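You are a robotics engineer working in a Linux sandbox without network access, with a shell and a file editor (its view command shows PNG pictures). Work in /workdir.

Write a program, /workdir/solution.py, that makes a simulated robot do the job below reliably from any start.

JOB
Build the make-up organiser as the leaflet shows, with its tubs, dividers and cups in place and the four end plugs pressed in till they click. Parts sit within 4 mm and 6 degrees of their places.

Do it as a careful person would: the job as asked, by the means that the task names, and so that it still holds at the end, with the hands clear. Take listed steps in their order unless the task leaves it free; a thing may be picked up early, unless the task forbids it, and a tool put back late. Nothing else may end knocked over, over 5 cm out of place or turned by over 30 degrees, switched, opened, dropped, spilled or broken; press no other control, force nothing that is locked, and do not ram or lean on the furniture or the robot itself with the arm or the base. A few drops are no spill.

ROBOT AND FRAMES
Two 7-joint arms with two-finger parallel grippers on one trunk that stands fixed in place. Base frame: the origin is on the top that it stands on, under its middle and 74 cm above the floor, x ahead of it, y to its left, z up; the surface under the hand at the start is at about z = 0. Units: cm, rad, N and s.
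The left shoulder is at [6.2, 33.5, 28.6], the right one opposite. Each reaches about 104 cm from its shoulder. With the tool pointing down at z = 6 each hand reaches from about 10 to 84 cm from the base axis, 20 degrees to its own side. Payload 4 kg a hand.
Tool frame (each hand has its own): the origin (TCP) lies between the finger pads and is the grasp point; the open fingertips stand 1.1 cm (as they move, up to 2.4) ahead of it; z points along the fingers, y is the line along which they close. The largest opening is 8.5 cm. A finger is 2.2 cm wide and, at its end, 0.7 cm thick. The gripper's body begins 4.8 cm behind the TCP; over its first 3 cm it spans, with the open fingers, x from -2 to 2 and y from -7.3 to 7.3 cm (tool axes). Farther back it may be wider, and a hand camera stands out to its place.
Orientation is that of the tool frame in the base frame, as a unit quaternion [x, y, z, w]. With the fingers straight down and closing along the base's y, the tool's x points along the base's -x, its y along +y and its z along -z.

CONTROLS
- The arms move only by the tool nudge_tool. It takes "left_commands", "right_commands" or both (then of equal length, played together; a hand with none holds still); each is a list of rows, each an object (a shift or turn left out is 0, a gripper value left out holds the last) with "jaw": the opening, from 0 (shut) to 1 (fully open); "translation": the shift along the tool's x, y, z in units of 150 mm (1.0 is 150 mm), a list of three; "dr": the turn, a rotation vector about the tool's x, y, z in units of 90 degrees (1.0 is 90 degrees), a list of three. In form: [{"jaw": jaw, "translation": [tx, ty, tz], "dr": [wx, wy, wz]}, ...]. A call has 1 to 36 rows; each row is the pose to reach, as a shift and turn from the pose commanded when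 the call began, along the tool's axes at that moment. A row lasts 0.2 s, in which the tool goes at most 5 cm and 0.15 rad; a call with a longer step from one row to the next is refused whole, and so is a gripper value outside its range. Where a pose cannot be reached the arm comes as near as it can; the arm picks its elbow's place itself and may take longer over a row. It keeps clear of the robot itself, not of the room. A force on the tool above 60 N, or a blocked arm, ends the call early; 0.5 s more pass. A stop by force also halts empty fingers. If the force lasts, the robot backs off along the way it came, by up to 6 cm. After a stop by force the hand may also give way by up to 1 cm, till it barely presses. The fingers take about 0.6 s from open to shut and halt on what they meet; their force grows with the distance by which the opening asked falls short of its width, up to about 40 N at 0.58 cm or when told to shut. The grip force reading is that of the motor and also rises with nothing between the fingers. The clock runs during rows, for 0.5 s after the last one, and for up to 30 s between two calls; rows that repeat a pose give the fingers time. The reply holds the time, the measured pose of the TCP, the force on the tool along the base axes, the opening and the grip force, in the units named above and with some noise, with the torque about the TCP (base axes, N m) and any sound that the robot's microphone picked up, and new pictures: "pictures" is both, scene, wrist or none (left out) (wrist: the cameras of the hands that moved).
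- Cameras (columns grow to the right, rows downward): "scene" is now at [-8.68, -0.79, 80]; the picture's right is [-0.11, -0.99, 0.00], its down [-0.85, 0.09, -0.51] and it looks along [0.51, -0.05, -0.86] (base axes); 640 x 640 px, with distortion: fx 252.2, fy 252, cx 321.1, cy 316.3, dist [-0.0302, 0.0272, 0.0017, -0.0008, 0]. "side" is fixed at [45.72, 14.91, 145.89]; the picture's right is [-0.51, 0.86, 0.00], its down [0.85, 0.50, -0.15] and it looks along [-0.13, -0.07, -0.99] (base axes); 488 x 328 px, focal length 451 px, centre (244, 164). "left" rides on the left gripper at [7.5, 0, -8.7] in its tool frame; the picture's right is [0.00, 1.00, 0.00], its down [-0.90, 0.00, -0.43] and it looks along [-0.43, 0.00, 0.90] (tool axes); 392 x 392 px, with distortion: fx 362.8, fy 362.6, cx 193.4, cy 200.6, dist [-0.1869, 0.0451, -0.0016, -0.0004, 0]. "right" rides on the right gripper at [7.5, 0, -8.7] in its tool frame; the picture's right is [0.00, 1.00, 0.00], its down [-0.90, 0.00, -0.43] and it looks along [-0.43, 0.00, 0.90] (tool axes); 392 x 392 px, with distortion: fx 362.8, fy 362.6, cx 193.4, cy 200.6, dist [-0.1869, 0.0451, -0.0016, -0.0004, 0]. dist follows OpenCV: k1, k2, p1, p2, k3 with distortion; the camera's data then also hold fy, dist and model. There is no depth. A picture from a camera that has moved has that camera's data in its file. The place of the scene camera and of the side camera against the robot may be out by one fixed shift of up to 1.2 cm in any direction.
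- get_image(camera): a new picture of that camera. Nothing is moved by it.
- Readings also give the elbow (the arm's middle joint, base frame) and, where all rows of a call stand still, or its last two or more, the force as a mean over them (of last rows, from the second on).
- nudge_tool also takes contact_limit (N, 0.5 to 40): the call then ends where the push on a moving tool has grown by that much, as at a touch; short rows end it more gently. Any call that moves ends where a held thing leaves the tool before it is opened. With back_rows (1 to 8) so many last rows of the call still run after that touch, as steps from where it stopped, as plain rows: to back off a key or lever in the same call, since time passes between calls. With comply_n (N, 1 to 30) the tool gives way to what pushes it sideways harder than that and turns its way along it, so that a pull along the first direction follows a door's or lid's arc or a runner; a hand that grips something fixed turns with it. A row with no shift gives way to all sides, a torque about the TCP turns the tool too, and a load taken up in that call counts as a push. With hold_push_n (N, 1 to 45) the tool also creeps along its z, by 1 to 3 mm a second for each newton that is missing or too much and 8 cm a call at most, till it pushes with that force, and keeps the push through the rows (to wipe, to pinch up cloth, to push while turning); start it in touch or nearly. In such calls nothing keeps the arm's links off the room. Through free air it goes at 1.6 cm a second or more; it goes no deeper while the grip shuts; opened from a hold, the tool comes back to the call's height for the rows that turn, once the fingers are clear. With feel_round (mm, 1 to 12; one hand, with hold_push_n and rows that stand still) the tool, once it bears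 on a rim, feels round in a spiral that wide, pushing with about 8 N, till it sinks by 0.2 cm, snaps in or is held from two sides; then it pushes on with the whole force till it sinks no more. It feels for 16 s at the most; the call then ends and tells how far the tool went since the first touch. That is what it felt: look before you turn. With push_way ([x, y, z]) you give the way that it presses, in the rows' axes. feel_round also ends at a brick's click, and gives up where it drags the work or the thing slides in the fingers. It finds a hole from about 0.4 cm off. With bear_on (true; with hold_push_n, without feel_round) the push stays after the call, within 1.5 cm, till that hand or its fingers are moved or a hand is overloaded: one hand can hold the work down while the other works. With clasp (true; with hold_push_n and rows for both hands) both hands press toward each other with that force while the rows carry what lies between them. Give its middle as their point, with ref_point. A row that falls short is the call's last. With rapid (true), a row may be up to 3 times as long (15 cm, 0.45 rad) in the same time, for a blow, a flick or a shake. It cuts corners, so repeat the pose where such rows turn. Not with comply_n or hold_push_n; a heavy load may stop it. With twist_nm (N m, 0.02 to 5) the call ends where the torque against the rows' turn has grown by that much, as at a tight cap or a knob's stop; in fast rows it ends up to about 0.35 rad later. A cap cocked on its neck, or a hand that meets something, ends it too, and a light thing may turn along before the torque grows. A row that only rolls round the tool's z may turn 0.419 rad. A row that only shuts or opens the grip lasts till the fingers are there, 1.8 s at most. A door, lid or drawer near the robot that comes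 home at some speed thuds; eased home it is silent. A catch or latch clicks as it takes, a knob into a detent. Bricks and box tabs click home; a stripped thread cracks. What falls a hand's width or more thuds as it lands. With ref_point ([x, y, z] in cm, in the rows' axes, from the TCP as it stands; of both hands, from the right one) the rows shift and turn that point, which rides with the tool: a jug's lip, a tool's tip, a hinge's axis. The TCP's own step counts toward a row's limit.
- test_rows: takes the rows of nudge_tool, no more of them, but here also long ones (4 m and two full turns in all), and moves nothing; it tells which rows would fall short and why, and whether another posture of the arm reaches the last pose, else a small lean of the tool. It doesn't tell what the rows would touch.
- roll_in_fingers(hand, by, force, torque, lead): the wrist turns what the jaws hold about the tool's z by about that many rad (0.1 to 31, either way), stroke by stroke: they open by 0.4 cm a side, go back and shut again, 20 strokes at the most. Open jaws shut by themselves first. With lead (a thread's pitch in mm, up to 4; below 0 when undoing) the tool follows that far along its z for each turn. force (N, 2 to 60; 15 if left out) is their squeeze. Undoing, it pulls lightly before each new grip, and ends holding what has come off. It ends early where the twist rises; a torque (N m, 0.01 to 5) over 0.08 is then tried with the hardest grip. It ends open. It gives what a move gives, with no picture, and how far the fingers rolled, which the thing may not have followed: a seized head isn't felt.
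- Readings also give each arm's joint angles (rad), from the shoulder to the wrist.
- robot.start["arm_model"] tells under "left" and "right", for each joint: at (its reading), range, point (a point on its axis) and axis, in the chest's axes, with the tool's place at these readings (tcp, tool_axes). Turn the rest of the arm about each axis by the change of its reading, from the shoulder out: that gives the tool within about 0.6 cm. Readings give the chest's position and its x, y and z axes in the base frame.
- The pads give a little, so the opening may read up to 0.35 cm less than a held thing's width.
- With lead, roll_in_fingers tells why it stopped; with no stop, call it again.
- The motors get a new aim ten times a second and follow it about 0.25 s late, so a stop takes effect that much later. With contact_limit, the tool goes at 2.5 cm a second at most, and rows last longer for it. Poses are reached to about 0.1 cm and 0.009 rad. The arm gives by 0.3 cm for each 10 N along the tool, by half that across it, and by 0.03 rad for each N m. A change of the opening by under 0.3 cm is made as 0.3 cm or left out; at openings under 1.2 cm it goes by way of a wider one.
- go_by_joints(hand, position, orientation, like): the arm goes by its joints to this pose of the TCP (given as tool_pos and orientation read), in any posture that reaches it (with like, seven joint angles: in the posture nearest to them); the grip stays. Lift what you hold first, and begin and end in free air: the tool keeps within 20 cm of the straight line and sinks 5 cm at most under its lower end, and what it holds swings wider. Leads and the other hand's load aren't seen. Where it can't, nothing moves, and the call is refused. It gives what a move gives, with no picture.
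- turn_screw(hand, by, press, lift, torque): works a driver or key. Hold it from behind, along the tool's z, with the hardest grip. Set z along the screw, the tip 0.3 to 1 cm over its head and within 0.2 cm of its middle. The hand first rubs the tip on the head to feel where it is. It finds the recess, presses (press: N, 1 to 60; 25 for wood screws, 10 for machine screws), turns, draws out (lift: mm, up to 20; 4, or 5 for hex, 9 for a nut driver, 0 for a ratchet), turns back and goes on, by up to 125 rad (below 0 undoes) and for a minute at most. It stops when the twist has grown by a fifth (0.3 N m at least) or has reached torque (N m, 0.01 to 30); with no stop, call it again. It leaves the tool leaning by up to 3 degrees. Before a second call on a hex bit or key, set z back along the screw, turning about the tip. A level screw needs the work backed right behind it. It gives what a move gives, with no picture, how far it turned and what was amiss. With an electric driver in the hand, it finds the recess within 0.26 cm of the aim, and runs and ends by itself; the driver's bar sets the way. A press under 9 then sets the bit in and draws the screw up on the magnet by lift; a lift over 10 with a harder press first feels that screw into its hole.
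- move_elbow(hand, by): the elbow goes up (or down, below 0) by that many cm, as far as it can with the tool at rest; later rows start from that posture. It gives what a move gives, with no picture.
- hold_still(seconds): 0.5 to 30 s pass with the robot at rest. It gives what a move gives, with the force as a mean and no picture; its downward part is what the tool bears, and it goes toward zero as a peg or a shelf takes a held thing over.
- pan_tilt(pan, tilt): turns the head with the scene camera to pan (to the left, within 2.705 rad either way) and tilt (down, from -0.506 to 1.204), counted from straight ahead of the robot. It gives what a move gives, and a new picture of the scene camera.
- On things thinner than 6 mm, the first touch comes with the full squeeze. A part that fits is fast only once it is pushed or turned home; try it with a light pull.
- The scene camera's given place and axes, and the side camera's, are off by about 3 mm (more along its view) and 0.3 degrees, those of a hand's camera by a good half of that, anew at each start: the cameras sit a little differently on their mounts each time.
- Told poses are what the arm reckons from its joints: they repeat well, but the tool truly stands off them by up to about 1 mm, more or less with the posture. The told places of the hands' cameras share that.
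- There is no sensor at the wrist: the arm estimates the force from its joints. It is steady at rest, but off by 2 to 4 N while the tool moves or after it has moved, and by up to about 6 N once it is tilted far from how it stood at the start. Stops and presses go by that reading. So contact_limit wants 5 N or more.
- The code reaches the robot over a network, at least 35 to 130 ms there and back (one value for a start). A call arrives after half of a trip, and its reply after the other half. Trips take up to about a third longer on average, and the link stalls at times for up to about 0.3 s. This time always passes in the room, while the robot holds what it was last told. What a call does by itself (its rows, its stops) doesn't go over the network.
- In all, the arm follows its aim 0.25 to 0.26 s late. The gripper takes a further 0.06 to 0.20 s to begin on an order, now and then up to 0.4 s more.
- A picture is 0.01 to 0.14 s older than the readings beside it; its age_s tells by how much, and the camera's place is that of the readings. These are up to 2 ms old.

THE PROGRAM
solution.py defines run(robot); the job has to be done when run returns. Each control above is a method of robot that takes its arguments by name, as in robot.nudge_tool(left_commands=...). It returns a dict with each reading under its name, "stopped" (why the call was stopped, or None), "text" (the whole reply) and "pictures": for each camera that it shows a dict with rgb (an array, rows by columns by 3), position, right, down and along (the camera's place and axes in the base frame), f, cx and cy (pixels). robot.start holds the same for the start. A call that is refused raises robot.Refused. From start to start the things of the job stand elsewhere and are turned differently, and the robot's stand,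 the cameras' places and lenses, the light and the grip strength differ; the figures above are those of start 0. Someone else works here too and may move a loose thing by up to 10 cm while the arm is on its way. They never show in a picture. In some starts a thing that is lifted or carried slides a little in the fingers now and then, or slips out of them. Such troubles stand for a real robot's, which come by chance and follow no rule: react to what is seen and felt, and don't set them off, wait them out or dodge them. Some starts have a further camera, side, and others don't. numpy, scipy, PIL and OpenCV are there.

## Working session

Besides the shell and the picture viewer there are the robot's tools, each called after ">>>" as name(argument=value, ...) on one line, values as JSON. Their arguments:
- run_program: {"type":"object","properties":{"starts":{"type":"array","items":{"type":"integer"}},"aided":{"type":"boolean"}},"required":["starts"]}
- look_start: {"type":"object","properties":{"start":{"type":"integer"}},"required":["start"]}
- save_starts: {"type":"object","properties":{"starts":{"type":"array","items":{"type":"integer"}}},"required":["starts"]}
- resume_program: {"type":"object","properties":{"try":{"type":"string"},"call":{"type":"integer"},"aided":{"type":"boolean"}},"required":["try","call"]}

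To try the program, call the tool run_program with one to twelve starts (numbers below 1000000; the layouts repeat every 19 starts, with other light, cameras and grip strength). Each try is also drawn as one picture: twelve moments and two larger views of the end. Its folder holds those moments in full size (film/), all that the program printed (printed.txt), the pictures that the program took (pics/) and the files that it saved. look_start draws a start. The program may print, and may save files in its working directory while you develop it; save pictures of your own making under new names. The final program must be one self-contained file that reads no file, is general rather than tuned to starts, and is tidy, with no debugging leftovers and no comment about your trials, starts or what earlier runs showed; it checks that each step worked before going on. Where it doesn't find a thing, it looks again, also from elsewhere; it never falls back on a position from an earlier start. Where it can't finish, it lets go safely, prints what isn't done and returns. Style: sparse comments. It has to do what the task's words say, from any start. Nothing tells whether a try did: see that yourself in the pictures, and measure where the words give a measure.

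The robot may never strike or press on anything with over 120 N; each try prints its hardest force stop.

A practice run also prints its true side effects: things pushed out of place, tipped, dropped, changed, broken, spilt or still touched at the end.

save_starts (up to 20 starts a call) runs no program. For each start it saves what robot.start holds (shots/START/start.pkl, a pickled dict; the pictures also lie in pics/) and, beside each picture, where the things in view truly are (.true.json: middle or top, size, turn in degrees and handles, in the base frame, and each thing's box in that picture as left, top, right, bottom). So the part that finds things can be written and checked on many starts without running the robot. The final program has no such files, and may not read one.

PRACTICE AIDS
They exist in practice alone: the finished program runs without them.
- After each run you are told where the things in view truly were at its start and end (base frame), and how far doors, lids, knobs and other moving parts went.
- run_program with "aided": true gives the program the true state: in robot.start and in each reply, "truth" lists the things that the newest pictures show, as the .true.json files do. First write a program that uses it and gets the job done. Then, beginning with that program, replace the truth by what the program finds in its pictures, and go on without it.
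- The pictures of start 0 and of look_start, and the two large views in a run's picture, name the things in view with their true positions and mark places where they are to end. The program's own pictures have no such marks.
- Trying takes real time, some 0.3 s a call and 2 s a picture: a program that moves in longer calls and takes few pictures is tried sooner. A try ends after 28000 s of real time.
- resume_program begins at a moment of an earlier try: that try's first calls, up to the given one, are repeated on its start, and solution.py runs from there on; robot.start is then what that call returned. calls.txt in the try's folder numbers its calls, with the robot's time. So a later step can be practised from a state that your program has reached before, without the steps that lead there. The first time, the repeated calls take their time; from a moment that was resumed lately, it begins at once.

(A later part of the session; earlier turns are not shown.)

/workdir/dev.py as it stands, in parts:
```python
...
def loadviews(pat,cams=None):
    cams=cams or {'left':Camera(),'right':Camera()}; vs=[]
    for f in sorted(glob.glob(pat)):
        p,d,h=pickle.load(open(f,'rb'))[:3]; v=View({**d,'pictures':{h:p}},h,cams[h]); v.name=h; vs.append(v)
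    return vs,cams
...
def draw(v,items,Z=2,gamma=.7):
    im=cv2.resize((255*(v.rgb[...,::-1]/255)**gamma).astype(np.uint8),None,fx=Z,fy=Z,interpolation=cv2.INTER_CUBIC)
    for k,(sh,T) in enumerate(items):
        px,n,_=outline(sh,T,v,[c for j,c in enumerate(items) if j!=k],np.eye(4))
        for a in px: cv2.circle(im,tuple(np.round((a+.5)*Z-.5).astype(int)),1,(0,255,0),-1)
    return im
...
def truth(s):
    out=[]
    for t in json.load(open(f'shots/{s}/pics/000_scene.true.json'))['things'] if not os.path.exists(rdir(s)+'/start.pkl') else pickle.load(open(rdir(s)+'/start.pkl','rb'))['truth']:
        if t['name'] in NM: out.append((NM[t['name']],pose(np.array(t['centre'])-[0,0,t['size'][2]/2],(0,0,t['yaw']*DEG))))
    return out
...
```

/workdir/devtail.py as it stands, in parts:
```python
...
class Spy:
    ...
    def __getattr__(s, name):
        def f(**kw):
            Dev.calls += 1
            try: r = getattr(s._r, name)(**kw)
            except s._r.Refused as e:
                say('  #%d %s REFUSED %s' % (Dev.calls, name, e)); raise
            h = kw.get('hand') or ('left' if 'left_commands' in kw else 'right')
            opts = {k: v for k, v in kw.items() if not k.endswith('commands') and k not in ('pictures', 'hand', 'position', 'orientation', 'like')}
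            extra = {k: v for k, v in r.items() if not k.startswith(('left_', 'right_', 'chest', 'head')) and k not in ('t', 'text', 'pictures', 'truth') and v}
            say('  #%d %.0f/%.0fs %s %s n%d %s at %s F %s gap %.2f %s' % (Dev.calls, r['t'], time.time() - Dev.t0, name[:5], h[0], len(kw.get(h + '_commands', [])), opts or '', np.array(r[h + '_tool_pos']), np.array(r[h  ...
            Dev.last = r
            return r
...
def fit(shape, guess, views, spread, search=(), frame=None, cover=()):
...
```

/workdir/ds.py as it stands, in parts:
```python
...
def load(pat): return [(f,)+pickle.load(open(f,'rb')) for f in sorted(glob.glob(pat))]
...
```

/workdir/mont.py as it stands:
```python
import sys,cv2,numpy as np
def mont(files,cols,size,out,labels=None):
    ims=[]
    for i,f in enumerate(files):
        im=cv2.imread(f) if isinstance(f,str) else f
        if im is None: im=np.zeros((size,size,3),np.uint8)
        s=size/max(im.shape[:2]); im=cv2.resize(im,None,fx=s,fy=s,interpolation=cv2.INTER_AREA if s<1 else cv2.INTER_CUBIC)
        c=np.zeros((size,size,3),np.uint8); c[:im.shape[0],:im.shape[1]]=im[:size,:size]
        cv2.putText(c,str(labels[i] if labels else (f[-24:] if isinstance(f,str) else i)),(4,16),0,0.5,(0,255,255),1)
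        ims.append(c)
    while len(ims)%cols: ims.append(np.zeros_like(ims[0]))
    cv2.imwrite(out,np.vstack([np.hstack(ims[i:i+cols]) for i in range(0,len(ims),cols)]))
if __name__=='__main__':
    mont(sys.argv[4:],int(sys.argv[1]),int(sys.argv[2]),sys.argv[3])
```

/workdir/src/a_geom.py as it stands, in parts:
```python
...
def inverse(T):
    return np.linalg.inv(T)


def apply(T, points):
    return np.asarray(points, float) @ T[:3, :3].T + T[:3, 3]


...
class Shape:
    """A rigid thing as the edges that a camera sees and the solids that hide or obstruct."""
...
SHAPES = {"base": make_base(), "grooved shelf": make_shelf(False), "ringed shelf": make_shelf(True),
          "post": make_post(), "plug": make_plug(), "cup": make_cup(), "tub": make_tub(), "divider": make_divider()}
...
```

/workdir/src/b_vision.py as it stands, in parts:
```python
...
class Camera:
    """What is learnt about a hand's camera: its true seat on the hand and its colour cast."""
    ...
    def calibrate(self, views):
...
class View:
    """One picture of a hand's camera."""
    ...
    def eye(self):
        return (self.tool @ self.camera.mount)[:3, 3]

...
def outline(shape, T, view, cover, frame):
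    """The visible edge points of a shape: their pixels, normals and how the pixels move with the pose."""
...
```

View /workdir/runs/008_start0/film.png

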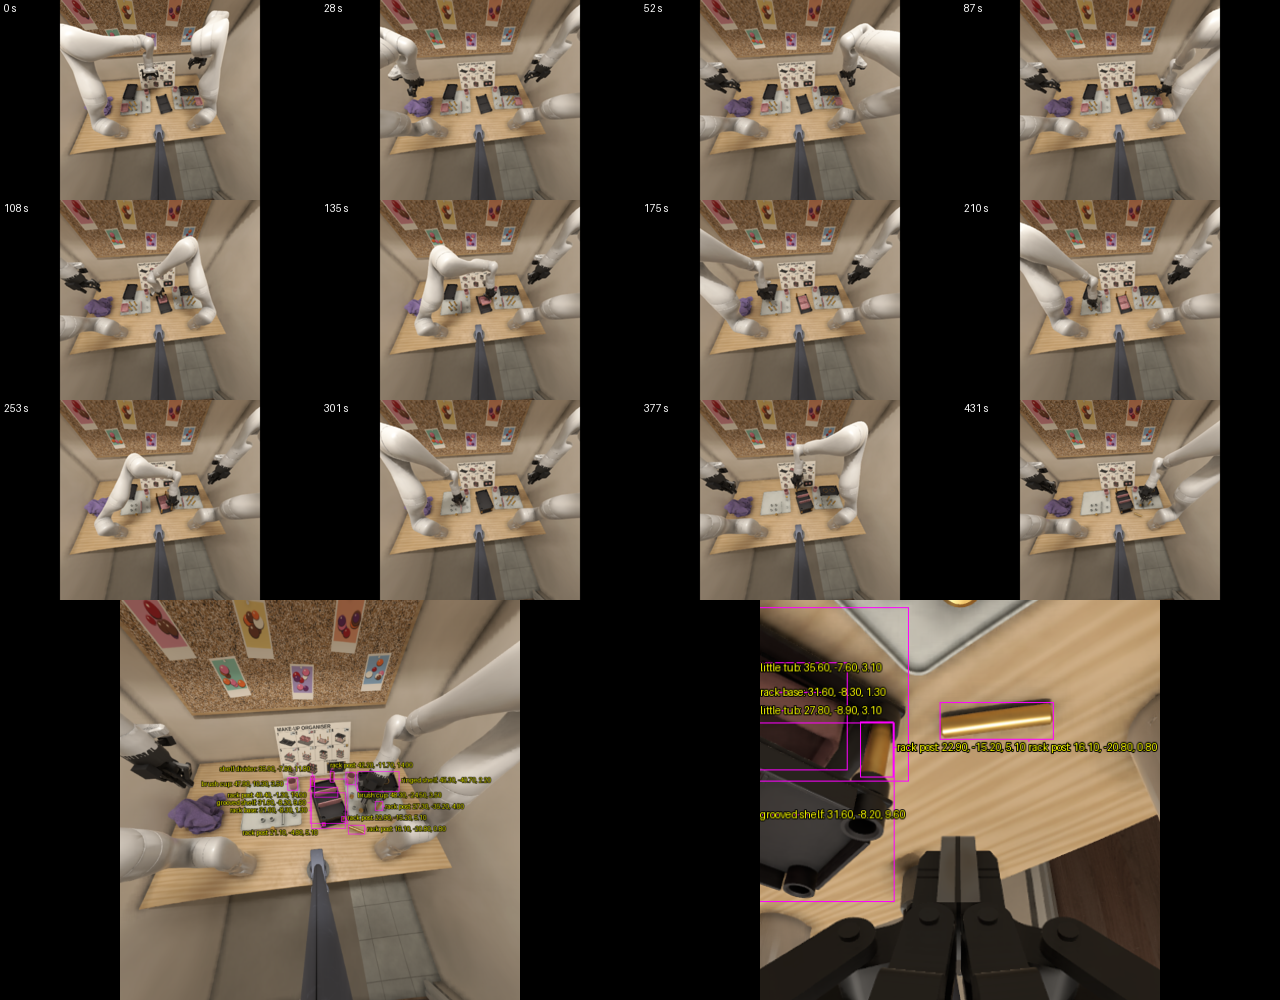

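```bash
cd /workdir && sed -n '18,95p' runs/008_start0/log.txt | cut -c1-190
```

```text
  #18 62/51s nudge r n9  at [27.9  -5.05 34.98] F [ 0.  2. -1.] gap 8.51 {"right joints allow a turn about the tool's z of": [0.349, -6.283]}
  #19 65/54s nudge r n10  at [ 29.98 -23.08  35.05] F [-0.  2. -1.] gap 8.51 {"right joints allow a turn about the tool's z of": [0.698, -6.109]}
   found bas64[31.7 -8.2  1.1] rin75[ 45.4 -40.7   2.1] gro62[51.6 29.7  2. ] tub79[30.  33.8  2.1] cup73[ 48.3 -24.4   3.5] cup73[47.9 10.4  3.5] tub72[ 29.3 -46.9   2.1] div66[ 30.5 -29.6 
== tub after call 19
   job right tub [ 29.32 -46.85   0.14] tilt -15 seat (4.07, 0, 0.8)
  #20 87/85s nudge r n29  at [ 30.1  -46.95  13.25] F [1. 2. 1.] gap 8.51 {"right joints allow a turn about the tool's z of": [5.061, -4.189]}
    fit0 locate v[20] d [-0.12 -0.13  0.21] r [ 0.   0.1 -0.3] s 0.78 at [ 29.2  -46.98   0.35]
  #21 90/87s nudge r n8  at [ 29.5  -50.54   8.14] F [0. 1. 1.] gap 1.52 {"right joints allow a turn about the tool's z of": [5.061, -4.014]}
    fit1 locate v[20, 21] d [-0.04  0.16 -0.07] r [ 0.   0.1 -0.2] s 0.73 at [ 29.16 -46.82   0.28]
  #22 92/89s nudge r n11 {'contact_limit': 8} at [ 29.44 -50.43   4.73] F [1. 1. 1.] gap 1.52 {"right joints allow a turn about the tool's z of": [4.887, -3.84]}
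  #23 94/92s nudge r n3  at [ 29.45 -50.4    4.74] F [-0.  1.  1.] gap 0.29 {"right joints allow a turn about the tool's z of": [4.887, -3.84]}
  #24 96/94s nudge r n5  at [ 29.48 -50.38   7.2 ] F [1. 1. 1.] gap 0.29 {"right joints allow a turn about the tool's z of": [5.061, -4.014]}
  #25 102/101s nudge r n27  at [39.02 -6.44 14.94] F [0. 0. 0.] gap 0.29 {"right joints allow a turn about the tool's z of": [5.236, -3.142]}
    fit2 check_grip v[25] d [-0.12  0.15  0.04] r [-0.3 -0.5 -0.2] s 0.74 at [35.78 -7.7  10.47]
    fit3 check_stack v[25] d [-0.01 -0.11  0.01] r [-0.  -0.  -0.2] s 0.69 at [31.65 -8.35 -0.24]
  #26 104/104s nudge r n8  at [38.83 -6.52  6.08] F [ 2.  1. -1.] gap 0.29 {"right joints allow a turn about the tool's z of": [5.061, -3.142]}
    fit4 check_grip v[26] d [-0.    0.01  0.01] r [0.1 0.  0. ] s 0.72 at [35.58 -7.73  1.6 ]
    fit5 check_stack v[26] d [-0.03 -0.09 -0.  ] r [-0.   0.   0.2] s 0.68 at [31.62 -8.44 -0.24]
  #27 106/107s nudge r n12 {'contact_limit': 10} at [38.83 -6.58  5.43] F [0. 2. 2.] gap 0.29 {'stopped': "stopped in row 9 (right hand): the force on the tool changed by as much as was aske
    gap to seat [-0.08 -0.11  0.42]
  #28 108/109s nudge r n3  at [38.83 -6.59  5.44] F [1. 2. 1.] gap 1.60 {"right joints allow a turn about the tool's z of": [5.061, -2.967]}
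  #29 110/111s nudge r n7  at [38.79 -6.6  10.63] F [1. 1. 0.] gap 1.60 {"right joints allow a turn about the tool's z of": [5.061, -3.142]}
    fit6 check_stack v[29] d [0.02 0.07 0.02] r [-0. -0. -0.] s 0.76 at [31.65 -8.37 -0.22]
    fit7 release v[29] d [-0.37 -0.29  0.01] r [-0.1 -0.   1.2] s 0.72 at [35.29 -7.96  0.58]
    seated [-0.42 -0.22  0.01] 0.71869629830044
== tub after call 29
   job left tub [30.05 33.85  0.09] tilt -15 seat (-4.07, 0, 0.8)
  #30 116/116s nudge r n25  at [ 27.85 -42.24  36.66] F [-0.  2. -1.] gap 1.60 {"right joints allow a turn about the tool's z of": [3.491, -4.014]}
  #31 121/121s nudge l n24  at [30.14 34.34 13.25] F [ 2. -0. -1.] gap 8.51 {"left joints allow a turn about the tool's z of": [4.014, -3.491]}
    fit8 locate v[31] d [ 0.18 -0.62 -0.12] r [0.  0.  0.1] s 0.79 at [30.22 33.23 -0.04]
  #32 124/123s nudge l n8  at [34.68 33.69  7.71] F [ 2.  2. -1.] gap 1.52 {"left joints allow a turn about the tool's z of": [5.76, -2.967]}
    fit9 locate v[31, 32] d [-0.02 -0.15  0.05] r [-0.2 -0.1 -0. ] s 0.62 at [30.2  33.08  0.01]
  #33 126/125s nudge l n10 {'contact_limit': 8} at [34.68 33.55  4.4 ] F [ 1. -0. -0.] gap 1.52 {"left joints allow a turn about the tool's z of": [5.76, -2.967]}
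  #34 128/128s nudge l n3  at [34.69 33.56  4.38] F [1. 0. 0.] gap 0.29 {"left joints allow a turn about the tool's z of": [5.76, -2.967]}
  #35 130/130s nudge l n5  at [34.67 33.56  6.87] F [ 1.  0. -1.] gap 0.29 {"left joints allow a turn about the tool's z of": [5.76, -2.967]}
  #36 135/137s nudge l n23  at [ 29.38 -13.46  14.88] F [ 2.  1. -1.] gap 0.29 {"left joints allow a turn about the tool's z of": [5.061, -2.443]}
    fit10 check_grip v[36] d [-0.14  0.19  0.07] r [-0.6  0.3 -0.4] s 0.58 at [27.99 -9.36 10.45]
    fit11 check_stack v[36] d [-0.2   0.18  0.05] r [0. 0. 0.] s 0.81 at [31.45 -8.19 -0.18]
  #37 137/141s nudge l n8  at [ 28.82 -13.01   6.05] F [ 2.  1. -2.] gap 0.29 {"left joints allow a turn about the tool's z of": [5.061, -2.618]}
    fit12 check_grip v[37] d [0.01 0.18 0.  ] r [ 0.2  0.1 -0. ] s 0.38 at [27.5  -9.04  1.66]
    fit13 check_stack v[37] d [ 0.01 -0.04  0.  ] r [-0.  -0.  -0.2] s 0.90 at [31.45 -8.24 -0.18]
  #38 140/145s nudge l n12 {'contact_limit': 10} at [ 28.76 -12.93   5.16] F [ 3.  1. -1.] gap 0.29 {'stopped': "stopped in row 12 (left hand): the force on the tool changed by as much as wa
    gap to seat [ 0.01 -0.05  0.11]
  #39 142/147s nudge l n3  at [ 28.64 -12.92   5.15] F [ 3. -0. -2.] gap 1.60 {"left joints allow a turn about the tool's z of": [5.061, -2.618]}
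  #40 143/149s nudge l n7  at [ 28.72 -12.92  10.35] F [ 2.  0. -3.] gap 1.60 {"left joints allow a turn about the tool's z of": [5.061, -2.443]}
    fit14 check_stack v[40] d [ 0.07  0.01 -0.  ] r [ 0.  -0.   0.1] s 0.80 at [31.52 -8.22 -0.18]
    fit15 release v[40] d [-0.05 -0.16  0.02] r [0.1 0.  0.4] s 0.72 at [27.46 -9.08  0.64]
    seated [-0.08 -0.15  0.02] 0.7167488907514166
== post after call 40
   job left post [33.15 22.31  0.56] tilt -15 seat (9.8, 5.3, 0.8)
  #41 148/154s nudge l n16  at [33.37 22.16 15.42] F [ 2.  1. -2.] gap 8.51 {"left joints allow a turn about the tool's z of": [4.014, -4.887]}
    fit16 locate v[41] d [-0.09 -0.07 -0.07] r [ 0. -0.  0.] s 0.77 at [33.06 22.25  0.5 ]
  #42 150/156s nudge l n5  at [33.31 22.1  12.69] F [ 2.  2. -1.] gap 2.89 {"left joints allow a turn about the tool's z of": [4.189, -4.887]}
    fit17 locate v[41, 42] d [ 0.   -0.01  0.03] r [ 0. -0.  0.] s 0.73 at [33.06 22.24  0.52]
  #43 153/159s nudge l n12 {'contact_limit': 8} at [33.31 22.04  8.68] F [ 1.  2. -2.] gap 2.89 {"left joints allow a turn about the tool's z of": [4.189, -4.887]}
  #44 155/162s nudge l n3  at [33.32 22.04  8.69] F [ 1.  2. -1.] gap 1.60 {"left joints allow a turn about the tool's z of": [4.189, -4.887]}
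  #45 156/164s nudge l n5  at [33.36 22.08 11.23] F [ 0.  1. -2.] gap 1.60 {"left joints allow a turn about the tool's z of": [4.189, -4.887]}
  #46 160/170s nudge l n16  at [40.69 -1.44 18.61] F [ 2.  1. -1.] gap 1.60 {"left joints allow a turn about the tool's z of": [3.84, -3.665]}
    fit18 check_grip v[46] d [ 0.03 -0.05 -0.01] r [-0.7 -0.1  0.2] s 0.71 at [40.3  -1.32 10.45]
    fit19 check_stack v[46] d [0.07 0.01 0.01] r [ 0.  -0.   0.1] s 0.75 at [31.59 -8.21 -0.17]
  #47 162/172s nudge l n7  at [40.6  -1.45 11.36] F [ 1.  2. -2.] gap 1.60 {"left joints allow a turn about the tool's z of": [3.84, -3.665]}
    fit20 check_grip v[47] d [ 0.01 -0.   -0.01] r [ 0.   0.1 -0. ] s 0.69 at [40.28 -1.25  3.2 ]
    fit21 check_stack v[47] d [ 0.05  0.02 -0.01] r [0. 0. 0.] s 0.53 at [31.63 -8.19 -0.17]
  #48 167/179s nudge l n22 {'contact_limit': 10} at [40.6  -1.5   9.01] F [ 3.  2. -1.] gap 1.60 {'stopped': "stopped in row 20 (left hand): the force on the tool changed by as much as was a
    gap to seat [-0.09 -0.03  0.25]
  #49 168/180s nudge l n3  at [40.6  -1.5   9.01] F [ 3.  2. -1.] gap 2.96 {"left joints allow a turn about the tool's z of": [3.84, -3.665]}
  #50 170/183s nudge l n8  at [40.6  -1.4  14.86] F [ 1.  2. -1.] gap 2.96 {"left joints allow a turn about the tool's z of": [4.014, -3.665]}
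    fit22 check_stack v[50] d [-0.19  0.01  0.02] r [-0.  -0.   0.4] s 0.65 at [31.45 -8.18 -0.15]
    fit23 release v[50] d [0.   0.   0.02] r [ 0.1 -0.1 -0. ] s 0.75 at [40.14 -1.19  0.65]
    seated [0.01 0.01 0.02] 0.75399173023531
== post after call 50
   job left post [33.06 27.11  0.54] tilt -15 seat (9.8, -5.3, 0.8)
  #51 175/188s nudge l n14  at [33.32 27.08 15.31] F [ 2.  1. -3.] gap 8.47 {"left joints allow a turn about the tool's z of": [4.538, -4.538]}
    fit24 locate v[51] d [-0.12 -0.1  -0.03] r [ 0.1 -0.  -0. ] s 0.73 at [32.94 27.01  0.51]
  #52 177/191s nudge l n5  at [33.18 27.   12.73] F [ 1.  1. -1.] gap 2.96 {"left joints allow a turn about the tool's z of": [4.538, -4.538]}
    fit25 locate v[51, 52] d [-0.06  0.02 -0.08] r [ 0.1 -0.  -0. ] s 0.74 at [32.88 27.04  0.43]
  #53 180/193s nudge l n12 {'contact_limit': 8} at [33.08 26.99  8.66] F [ 2. -0. -1.] gap 2.96 {"left joints allow a turn about the tool's z of": [4.538, -4.538]}
  #54 182/195s nudge l n3  at [33.08 26.99  8.65] F [ 2. -0. -1.] gap 1.60 {"left joints allow a turn about the tool's z of": [4.538, -4.538]}
```

```bash
cd /workdir && sed -i "s/not k.startswith(('left_', 'right_', 'chest', 'head'))/not k.startswith(('left', 'right', 'chest', 'head'))/" devtail.py && cat > lg.sh <<'E'
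#!/bin/bash
# lg.sh RUN from to  (by call numbers)
awk -v a=$2 -v b=$3 '/^  #/{n=substr($1,2)+0} n>=a&&n<=b' /workdir/runs/$1/log.txt | sed -E 's/\{"(left|right) joints allow[^}]*\}//; s/, "(left|right) joints allow[^]]*\]//; s/the force on the tool changed by as much as was asked[^"]*/touch/; s/stopped in row/row/; s/ nudge//; s/.contact_limit.: /lim/; s/.stopped.: //; s/ \((left|right) hand\)//; s/\b0\./\./g; s/ +/ /g; s/\[ /[/g' | cut -c1-${4:-200}
E
chmod +x lg.sh; ./lg.sh 008_start0 55 140 | grep -E "==|job|lim|seat|check_grip|slip|left the|#13[5-9]"; grep -o "stopped in row 9[^\"]*" runs/008_start0/log.txt | head -1;  grep "#139" runs/008_start0/log.txt
```

```text
 fit26 check_grip v[56] d [-. -.02 -.08] r [-.4 .4 .1] s .75 at [42.1 -11.56 10.57]
 fit28 check_grip v[57] d [.03 -. -.03] r [. . -.] s .66 at [42.2 -11.66 3.37]
 #58 195/216s l n22 {lim10} at [42.28 -11.7 8.97] F [1. . -1.] gap 1.60 {"row 22: touch", 'stopped in row 22 (left hand)': "the force on the tool changed by as much as was asked; the commanded pose no
 gap to seat [.01 .01 .21]
 seated [-.16 .03 .03] .7803851860258594
== post after call 60
 job left post [27.55 22.3 .55] tilt -15 seat (-9.8, 5.3, .8)
 #63 210/231s l n12 {lim8} at [27.54 21.96 8.9 ] F [1. 2. -2.] gap 2.89 
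 fit34 check_grip v[66] d [-.02 .09 .01] r [.4 -.3 -.1] s .74 at [20.91 -4.7 10.57]
 fit36 check_grip v[67] d [.01 . -.01] r [-. .1 . ] s .67 at [21.02 -4.65 3.36]
 #68 224/250s l n22 {lim10} at [21.21 -4.87 9.19] F [-. . .] gap 1.60 {"row 20: touch", 'stopped in row 20 (left hand)': "the force on the tool changed by as much as was asked; the commanded pose now 
 gap to seat [. -.01 .19]
 seated [-.04 .04 .01] .7713253006971151
== post after call 70
 job left post [27.44 27.11 .45] tilt -25 seat (-9.8, -5.3, .8)
 #73 237/265s l n12 {lim8} at [27.73 26.92 8.69] F [2. 1. -2.] gap 2.93 
 fit42 check_grip v[76] d [-. -.03 -. ] r [-.5 .1 .2] s .66 at [22.85 -15.06 10.54]
 fit44 check_grip v[77] d [.01 -. -.01] r [-. .1 -. ] s .61 at [22.96 -15.02 3.49]
 #78 253/288s l n22 {lim10} at [23.2 -15.08 8.99] F [2. -2. -2.] gap 1.56 {"row 22: touch", 'stopped in row 22 (left hand)': "the force on the tool changed by as much as was asked; the commanded pose 
 gap to seat [-.03 -.06 .13]
 seated [-.02 -.01 -.01] .6948710854979132
== grooved shelf after call 80
 job left grooved shelf [51.55 29.67 .28] tilt -0 seat (0, 0, 7.9)
 #83 268/304s l n9 {lim8} at [52.53 35.74 4.67] F [1. . -1.] gap 1.56 
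 fit50 check_grip v[87] d [-.03 -.01 . ] r [.6 .1 .1] s .58 at [31.59 -8.3 10.37]
 fit52 check_grip v[88] d [.22 . .01] r [-. -.1 -. ] s .67 at [31.31 -8.32 10.08]
 #89 285/330s l n19 {lim10} at [32.81 -14.63 12.86] F [1. 1. -.] gap .36 {"row 16: touch", 'stopped in row 16 (left hand)': "the force on the tool changed by as much as was asked; the commanded pose n
 gap to seat [-.01 -.14 .63]
 seated [.11 -.04 .01] .7349872004379103
== divider after call 91
 job left divider [30.33 16.55 .43] tilt -15 seat (3.4, 0, 1.8)
 #95 304/349s l n10 {lim8} at [30.78 16.49 5.29] F [1. . -2.] gap 1.67 
 fit58 check_grip v[98] d [-.04 -.06 .02] r [-.2 .1 -. ] s .72 at [34.91 -7.55 12.58]
 fit60 check_grip v[99] d [-.01 .03 -. ] r [.3 .1 .3] s .71 at [34.88 -7.52 12.21]
 #100 318/375s l n21 {lim10} at [35.02 -8.09 14.48] F [. 1. -1.] gap .40 {"row 21: touch", 'stopped in row 21 (left hand)': "the force on the tool changed by as much as was asked; the commanded pose n
 gap to seat [.05 .04 -.01]
 seated [-.04 .07 .01] .790478859314519
== divider after call 102
 job right divider [30.46 -29.56 .45] tilt -15 seat (-3.4, 0, 1.8)
 #106 337/394s r n10 {lim8} at [30.86 -29.63 5.25] F [-. . 1.] gap 1.63 
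 fit66 check_grip v[109] d [-.01 .01 -. ] r [.3 -.2 -.1] s .65 at [28.27 -8.8 12.65]
 fit68 check_grip v[110] d [. -.03 . ] r [-.4 -.1 -.4] s .69 at [28.26 -8.88 12.22]
 #111 352/422s r n21 {lim10} at [28.3 -8.48 14.46] F [-1. 1. 2.] gap .40 {"row 21: touch", 'stopped in row 21 (right hand)': "the force on the tool changed by as much as was asked; the commanded pose 
 gap to seat [.02 -.01 .01]
 seated [.01 . .01] .7301153903777775
== post after call 113
 job right post [32.62 -40.29 .46] tilt -15 seat (9.8, 5.3, 1.8)
 #116 369/441s r n12 {lim8} at [32.6 -40.56 8.54] F [. 1. 1.] gap 2.96 
 fit74 check_grip v[119] d [.07 .12 -.04] r [.5 .1 -.1] s .60 at [40.41 -1.54 12.67]
 fit76 check_grip v[120] d [.02 . -.02] r [-. -.1 . ] s .62 at [40.38 -1.35 12.2 ]
 #121 383/463s r n21 {lim10} at [40.55 -1.45 17.75] F [-1. 1. 2.] gap 1.56 {"row 21: touch", 'stopped in row 21 (right hand)': "the force on the tool changed by as much as was asked; the commanded pos
 gap to seat [.09 .01 .06]
 seated [-. .01 -. ] .7472286060328012
== post after call 123
 job right post [32.91 -35.53 .42] tilt -15 seat (9.8, -5.3, 1.8)
 #126 397/479s r n12 {lim8} at [32.94 -35.6 8.85] F [-1. 1. 2.] gap 2.89 
 fit82 check_grip v[129] d [.01 .06 -.05] r [-.2 .6 .1] s .63 at [42.28 -11.75 12.55]
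 fit84 check_grip v[130] d [.02 . -.02] r [-. -. .] s .64 at [42.1 -11.77 12.14]
 #131 410/498s r n21 {lim10} at [42.27 -11.72 18.08] F [. 2. 3.] gap 1.60 {"row 20: touch", 'stopped in row 20 (right hand)': "the force on the tool changed by as much as was asked; the commanded pose
 gap to seat [-.02 -.02 .09]
 seated [.01 -.01 .02] .829603221053526
== post after call 133
 job right post [27.06 -39.97 .53] tilt -25 seat (-9.8, 5.3, 1.8)
 #135 422/513s r n7 at [27.22 -40.51 12.76] F [. 1. 1.] gap 2.93 
 #136 425/516s r n12 {lim8} at [27.27 -40.52 8.83] F [. -1. 1.] gap 2.93 
 #137 427/518s r n3 at [27.28 -40.53 8.83] F [. -1. 1.] gap 1.56 
 #138 428/520s r n5 at [27.22 -40.5 11.35] F [-1. 1. -2.] gap 1.56 
 #139 431/524s r n20 at [24.44 -23.58 18.89] F [-1. -. 1.] gap .00 {'row 11: the held thing left the tool; the commanded pose is now the measured one', 'stopped in row 11 (right hand)': 'the held thin
 save_state(self); say('== %s after call %d' % (step[0], Dev.calls)); return _fit_one(self, step)
 self.place(arm, seat, turn)
 view = self.travel(arm, target(max(clear, TRANSIT - seat.pose[2, 3])), look=True)
 raise Trouble("the part slipped out of the fingers")
<run_path>.Trouble: the part slipped out of the fingers
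stopped in row 9 (right hand): the force on the tool changed by as much as was asked; the commanded pose now lies on the row's line, as far along as the tool got
  #139 431/524s nudge r n20  at [ 24.44 -23.58  18.89] F [-1. -0.  1.] gap 0.00 {'stopped': 'stopped in row 11 (right hand): the held thing left the tool; the commanded pose is now the measured one', "right joints allow a turn about the tool's z of": [2.618, -3.665], 'stopped in row 11 (right hand)': 'the held thing left the tool; the commanded pose is now the measured one'}
```

```bash
cd /workdir && cat > solution.py <<'E'
import numpy as np
def run(robot):
    print(robot.start['text'][-700:])
    for i in range(8):
        r=robot.get_image(camera='scene')
        print(r.get('t'),[t['centre'] for t in r['truth'] if t['name']=='rack post' and t['centre'][2]<3])
        if i>2: robot.hold_still(seconds=2)
E
```

```text
(no output)
```

>>> resume_program(try="008_start0", call=139, aided=true)

```text
start 0: the program ran to its end; ended at 444 s after 13 calls; force stops 0; side effects: mr post5 on the floor; picture: runs/009_start0/film.png
truly, at the start (base frame, cm): rack base middle [31.6, -8.3, 1.3], turned 10.0 degrees; grooved shelf middle [51.6, 29.5, 2.0], turned -8.0 degrees; ringed shelf middle [45.4, -40.7, 2.2], turned -94.0 degrees; rack post middle [27.5, 22.1, 4.8], turned -90.0 degrees; rack post middle [27.5, 26.9, 4.8], turned -90.0 degrees; rack post middle [33.1, 22.2, 4.8], turned -90.0 degrees; rack post middle [33.1, 27.0, 4.8], turned -90.0 degrees; little tub middle [30.2, 33.6, 2.5], turned -90.0 degrees; brush cup middle [47.9, 10.3, 3.5], turned -90.0 degrees; shelf divider middle [30.3, 16.4, 2.6], turned -90.0 degrees; rack post middle [27.3, -35.2, 4.8],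 turned -93.0 degrees; rack post middle [27.0, -40.0, 4.8], turned -93.0 degrees; rack post middle [32.9, -35.5, 4.8], turned -93.0 degrees; rack post middle [32.6, -40.3, 4.8], turned -93.0 degrees; little tub middle [29.4, -46.8, 2.5], turned -94.0 degrees; brush cup middle [48.3, -24.5, 3.5], turned -94.0 degrees
truly, at the end (base frame, cm): rack base middle [31.6, -8.3, 1.3], turned 10.0 degrees; grooved shelf middle [31.6, -8.2, 9.6], turned -170.0 degrees; ringed shelf middle [45.3, -40.7, 2.2], turned -94.0 degrees; rack post middle [21.1, -4.8, 5.1], turned -80.0 degrees; rack post middle [22.9, -15.2, 5.1], turned -79.0 degrees; rack post middle [40.4, -1.3, 5.1], turned -80.0 degrees; rack post middle [42.2, -11.7, 5.1], turned -80.0 degrees; little tub middle [27.8, -8.9, 3.1], turned -169.0 degrees; brush cup middle [47.9, 10.3, 3.5], turned -90.0 degrees; shelf divider middle [35.0, -7.6, 11.8], turned -170.0 degrees; rack post middle [27.3, -35.2, 4.8], turned -93.0 degrees; rack post middle [-7.3, 6.1, -73.2], turned 135.0 degrees; rack post middle [42.2, -11.7, 14.0], turned -84.0 degrees; rack post middle [40.4, -1.3, 14.0], turned -90.0 degrees; little tub middle [35.6, -7.6, 3.1], turned 9.0 degrees; brush cup middle [48.3, -24.5, 3.5], turned -94.0 degrees
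77, -0.211, 0.349, 1.82, 0.08, 1.522, 0.258]
left_elbow: [-2.51, 34.21, 69.8]
right_tool_pos: [24.46, -23.61, 18.88]
right_orientation: [0.917, -0.337, -0.203, -0.069]
right_ft_force: [-1.3, -0.4, 0.8]
right_ft_torque: [0.22, -0.21, -0.33]
right_finger_gap: 0.0
right_finger_force: 29.3
right_joint angles: [0.072, 0.171, 0.037, 2.224, -0.319, 1.103, -0.541]
right_elbow: [13.19, -33.0, 70.0]
right joints allow a turn about the tool's z of: [2.618, -3.665]
chest position: [0.0, -0.0, 28.58]
chest axes: [[1.0, -0.0001, 0.0], [0.0001, 1.0, 0.0], [0.0, 0.0, 1.0]]
head pan, tilt: [-0.108, 1.035]
stopped in row 11 (right hand): the held thing left the tool; the commanded pose is now the measured one
None [[15.1, -20.2, 0.8]]
None [[13.9, -19.4, 0.8]]
None [[12.1, -18.4, 0.8]]
None [[10.7, -17.6, 0.8]]
None [[-7.3, 6.1, -73.2]]
None [[-7.3, 6.1, -73.2]]
None [[-7.3, 6.1, -73.2]]
None [[-7.3, 6.1, -73.2]]
```

```bash
cd /workdir && stat -c '%y %n' runs/007_start1[0-8]/film.png runs/007_start1[0-2]/x01_left.pkl runs/008_start0/film.png | cut -c12-19,36-; cat runs/009_start0/calls.txt | tail -14 | tr '\n' ';'
cat > vf.py <<'E'
"""vf.py RUN fit numbers... : overlays"""
from dev import *
def lv(run,n):
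    p,d,h,m,c=pickle.load(open(f'runs/{run}/x{n:03d}.pkl','rb')); cam=Camera(); cam.mount,cam.cast=m,c
    v=View({**d,'pictures':{h:p}},h,cam); v.n=n; v.d=d; return v
def mk(d):
    s=Shape(); s.__dict__.update(d); return s
def fits(run): return pickle.load(open(f'runs/{run}/fits.pkl','rb'))
if __name__=='__main__':
    run=sys.argv[1]; F=fits(run); ims=[]; lab=[]
    for a in sys.argv[2:]:
        if a[0]=='v': v=lv(run,int(a[1:])); ims.append(draw(v,[])); lab.append(a); continue
        vs,sh,g,T,cov=F[int(a)]; v=lv(run,vs[-1]); im=draw(v,[])
        for U,col in((T,(0,255,0)),):
            for q in outline(mk(sh),U,v,[(mk(c),W) for c,W in cov],np.eye(4))[0]: cv2.circle(im,tuple(np.round((q+.5)*2-.5).astype(int)),1,col,-1)
        ims.append(im); lab.append('fit%s v%d'%(a,vs[-1]))
    n=len(ims); mont(ims,min(n,2 if n<5 else 3),784 if n<3 else 620 if n<5 else 500,'v/o.png',lab)
E
python3 vf.py 008_start0 7 12 21 50 53 60
```

```text
00:00:00 runs/007_start10/film.png
00:00:00 runs/007_start11/film.png
00:00:00 runs/007_start12/film.png
00:00:00 runs/007_start13/film.png
00:00:00 runs/007_start14/film.png
00:00:00 runs/007_start15/film.png
00:00:00 runs/007_start16/film.png
00:00:00 runs/007_start17/film.png
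00:00:00 runs/007_start18/film.png
19:21:04 runs/007_start10/x01_left.pkl
19:20:02 runs/007_start11/x01_left.pkl
19:20:41 runs/007_start12/x01_left.pkl
00:00:00 runs/008_start0/film.png
139 430.9 s nudge_tool;140 431.0 s get_image;141 431.0 s get_image;142 431.1 s get_image;143 431.1 s get_image;144 433.7 s hold_still;145 433.7 s get_image;146 436.3 s hold_still;147 436.4 s get_image;148 438.9 s hold_still;149 439.0 s get_image;150 441.5 s hold_still;151 441.6 s get_image;152 444.2 s hold_still;
```

View /workdir/v/o.png

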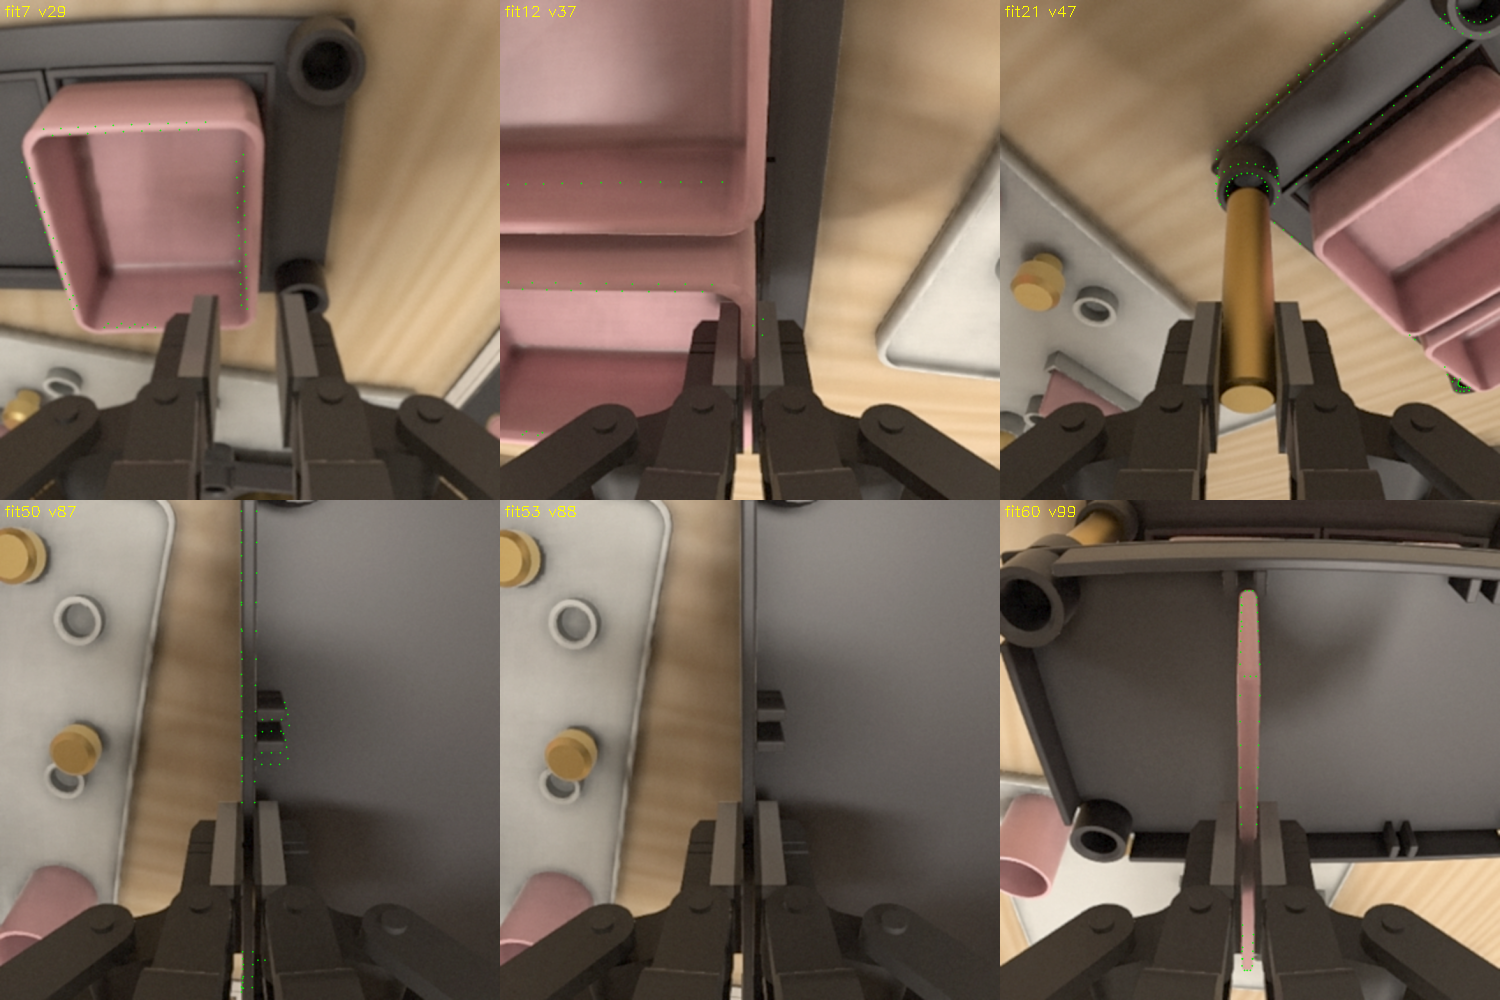

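```bash
cd /workdir && sed -i 's/astype(int)),1,col,-1)/astype(int)),2,col,-1)/' vf.py && python3 vf.py 008_start0 7 8 9 1
```

```text
(no output)
```

View /workdir/v/o.png

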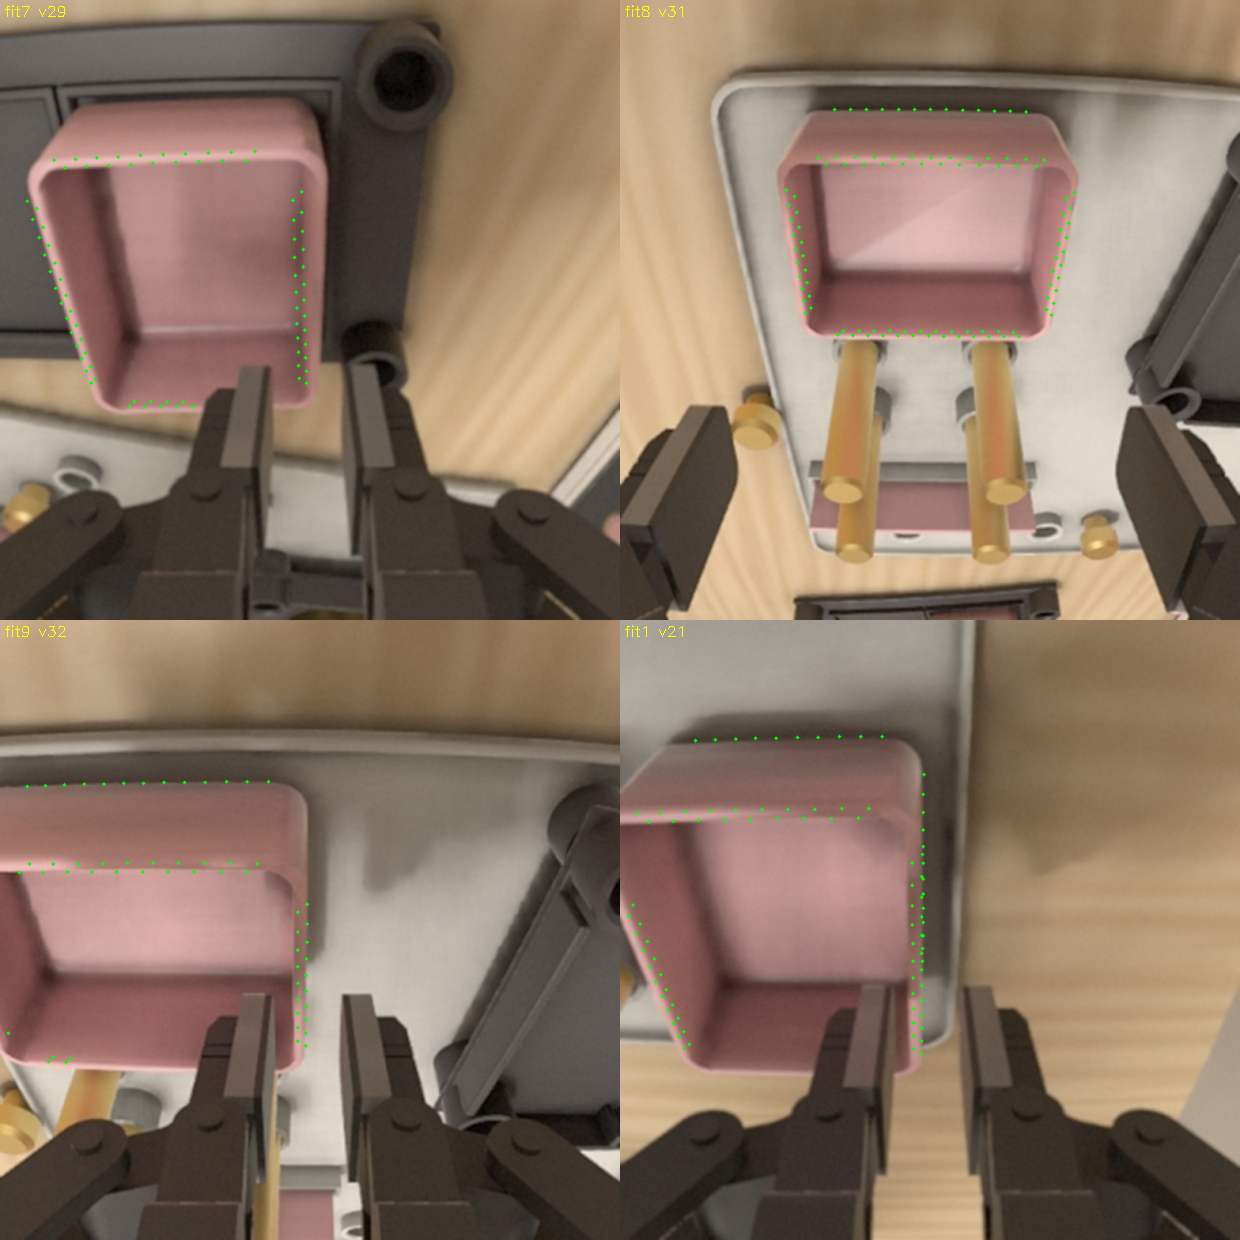

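```bash
cd /workdir && cat > t2.py <<'E'
from dev import *
vs,cams=loadviews('runs/004_start0/x*.pkl')
cams['left'].calibrate([v for v in vs if v.name=='left' and v.gap>8][:8])
tr=truth(0); U=[T for k,T in tr if k=='base'][0]
T,su=fit(SHAPES['base'],U,vs[:15],(.3,.3,.5,.002,.002,.02),(0,1,5)); print((T-U)[:3,3],su)
for i,v in enumerate(vs[:15]):
    T2,su=fit(SHAPES['base'],T,[v],(.3,.3,.5,.002,.002,.02),(0,1,5)); print(i,apply(inverse(U),v.eye),(T2-U)[:3,3],round(su,2))
best=sorted(range(15),key=lambda i:apply(inverse(U),vs[i].eye)[2])[:2]
mont([draw(vs[i],[],3) for i in best],2,900,'v/o.png',best)
E
python3 t2.py
```

```text
[-0.03  0.07 -0.11] 0.7557342168145298
0 [-0.34  0.05 33.08] [-0.04  0.09 -0.1 ] 0.79
1 [-12.89   2.24  28.18] [-0.02  0.08 -0.15] 0.76
2 [-19.79   3.41  20.66] [ 0.01  0.03 -0.13] 0.73
3 [-0.35 -0.24 31.18] [-0.07  0.06 -0.12] 0.76
4 [-0.05 -0.24 31.14] [-0.06  0.04 -0.15] 0.75
5 [ -1.87 -11.16  24.47] [-0.01  0.07 -0.11] 0.78
6 [ -3.03 -16.93  15.04] [ 0.03  0.1  -0.1 ] 0.8
7 [ 0.16 -0.39 31.2 ] [-0.02  0.06 -0.14] 0.74
8 [ 5.27 -1.85 30.67] [-0.02  0.11 -0.13] 0.75
9 [-0.89 -5.55 30.61] [-0.04  0.07 -0.15] 0.76
10 [-5.55  1.   30.55] [-0.03  0.08 -0.13] 0.77
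11 [-0.18  0.21 31.11] [-0.    0.1  -0.08] 0.79
12 [-9.35 -2.04 16.17] [ 0.02  0.02 -0.07] 0.78
13 [ 9.15  4.74 16.14] [-0.03  0.08 -0.03] 0.82
14 [-4.44  7.11 12.5 ] [-0.07  0.   -0.13] 0.76
```

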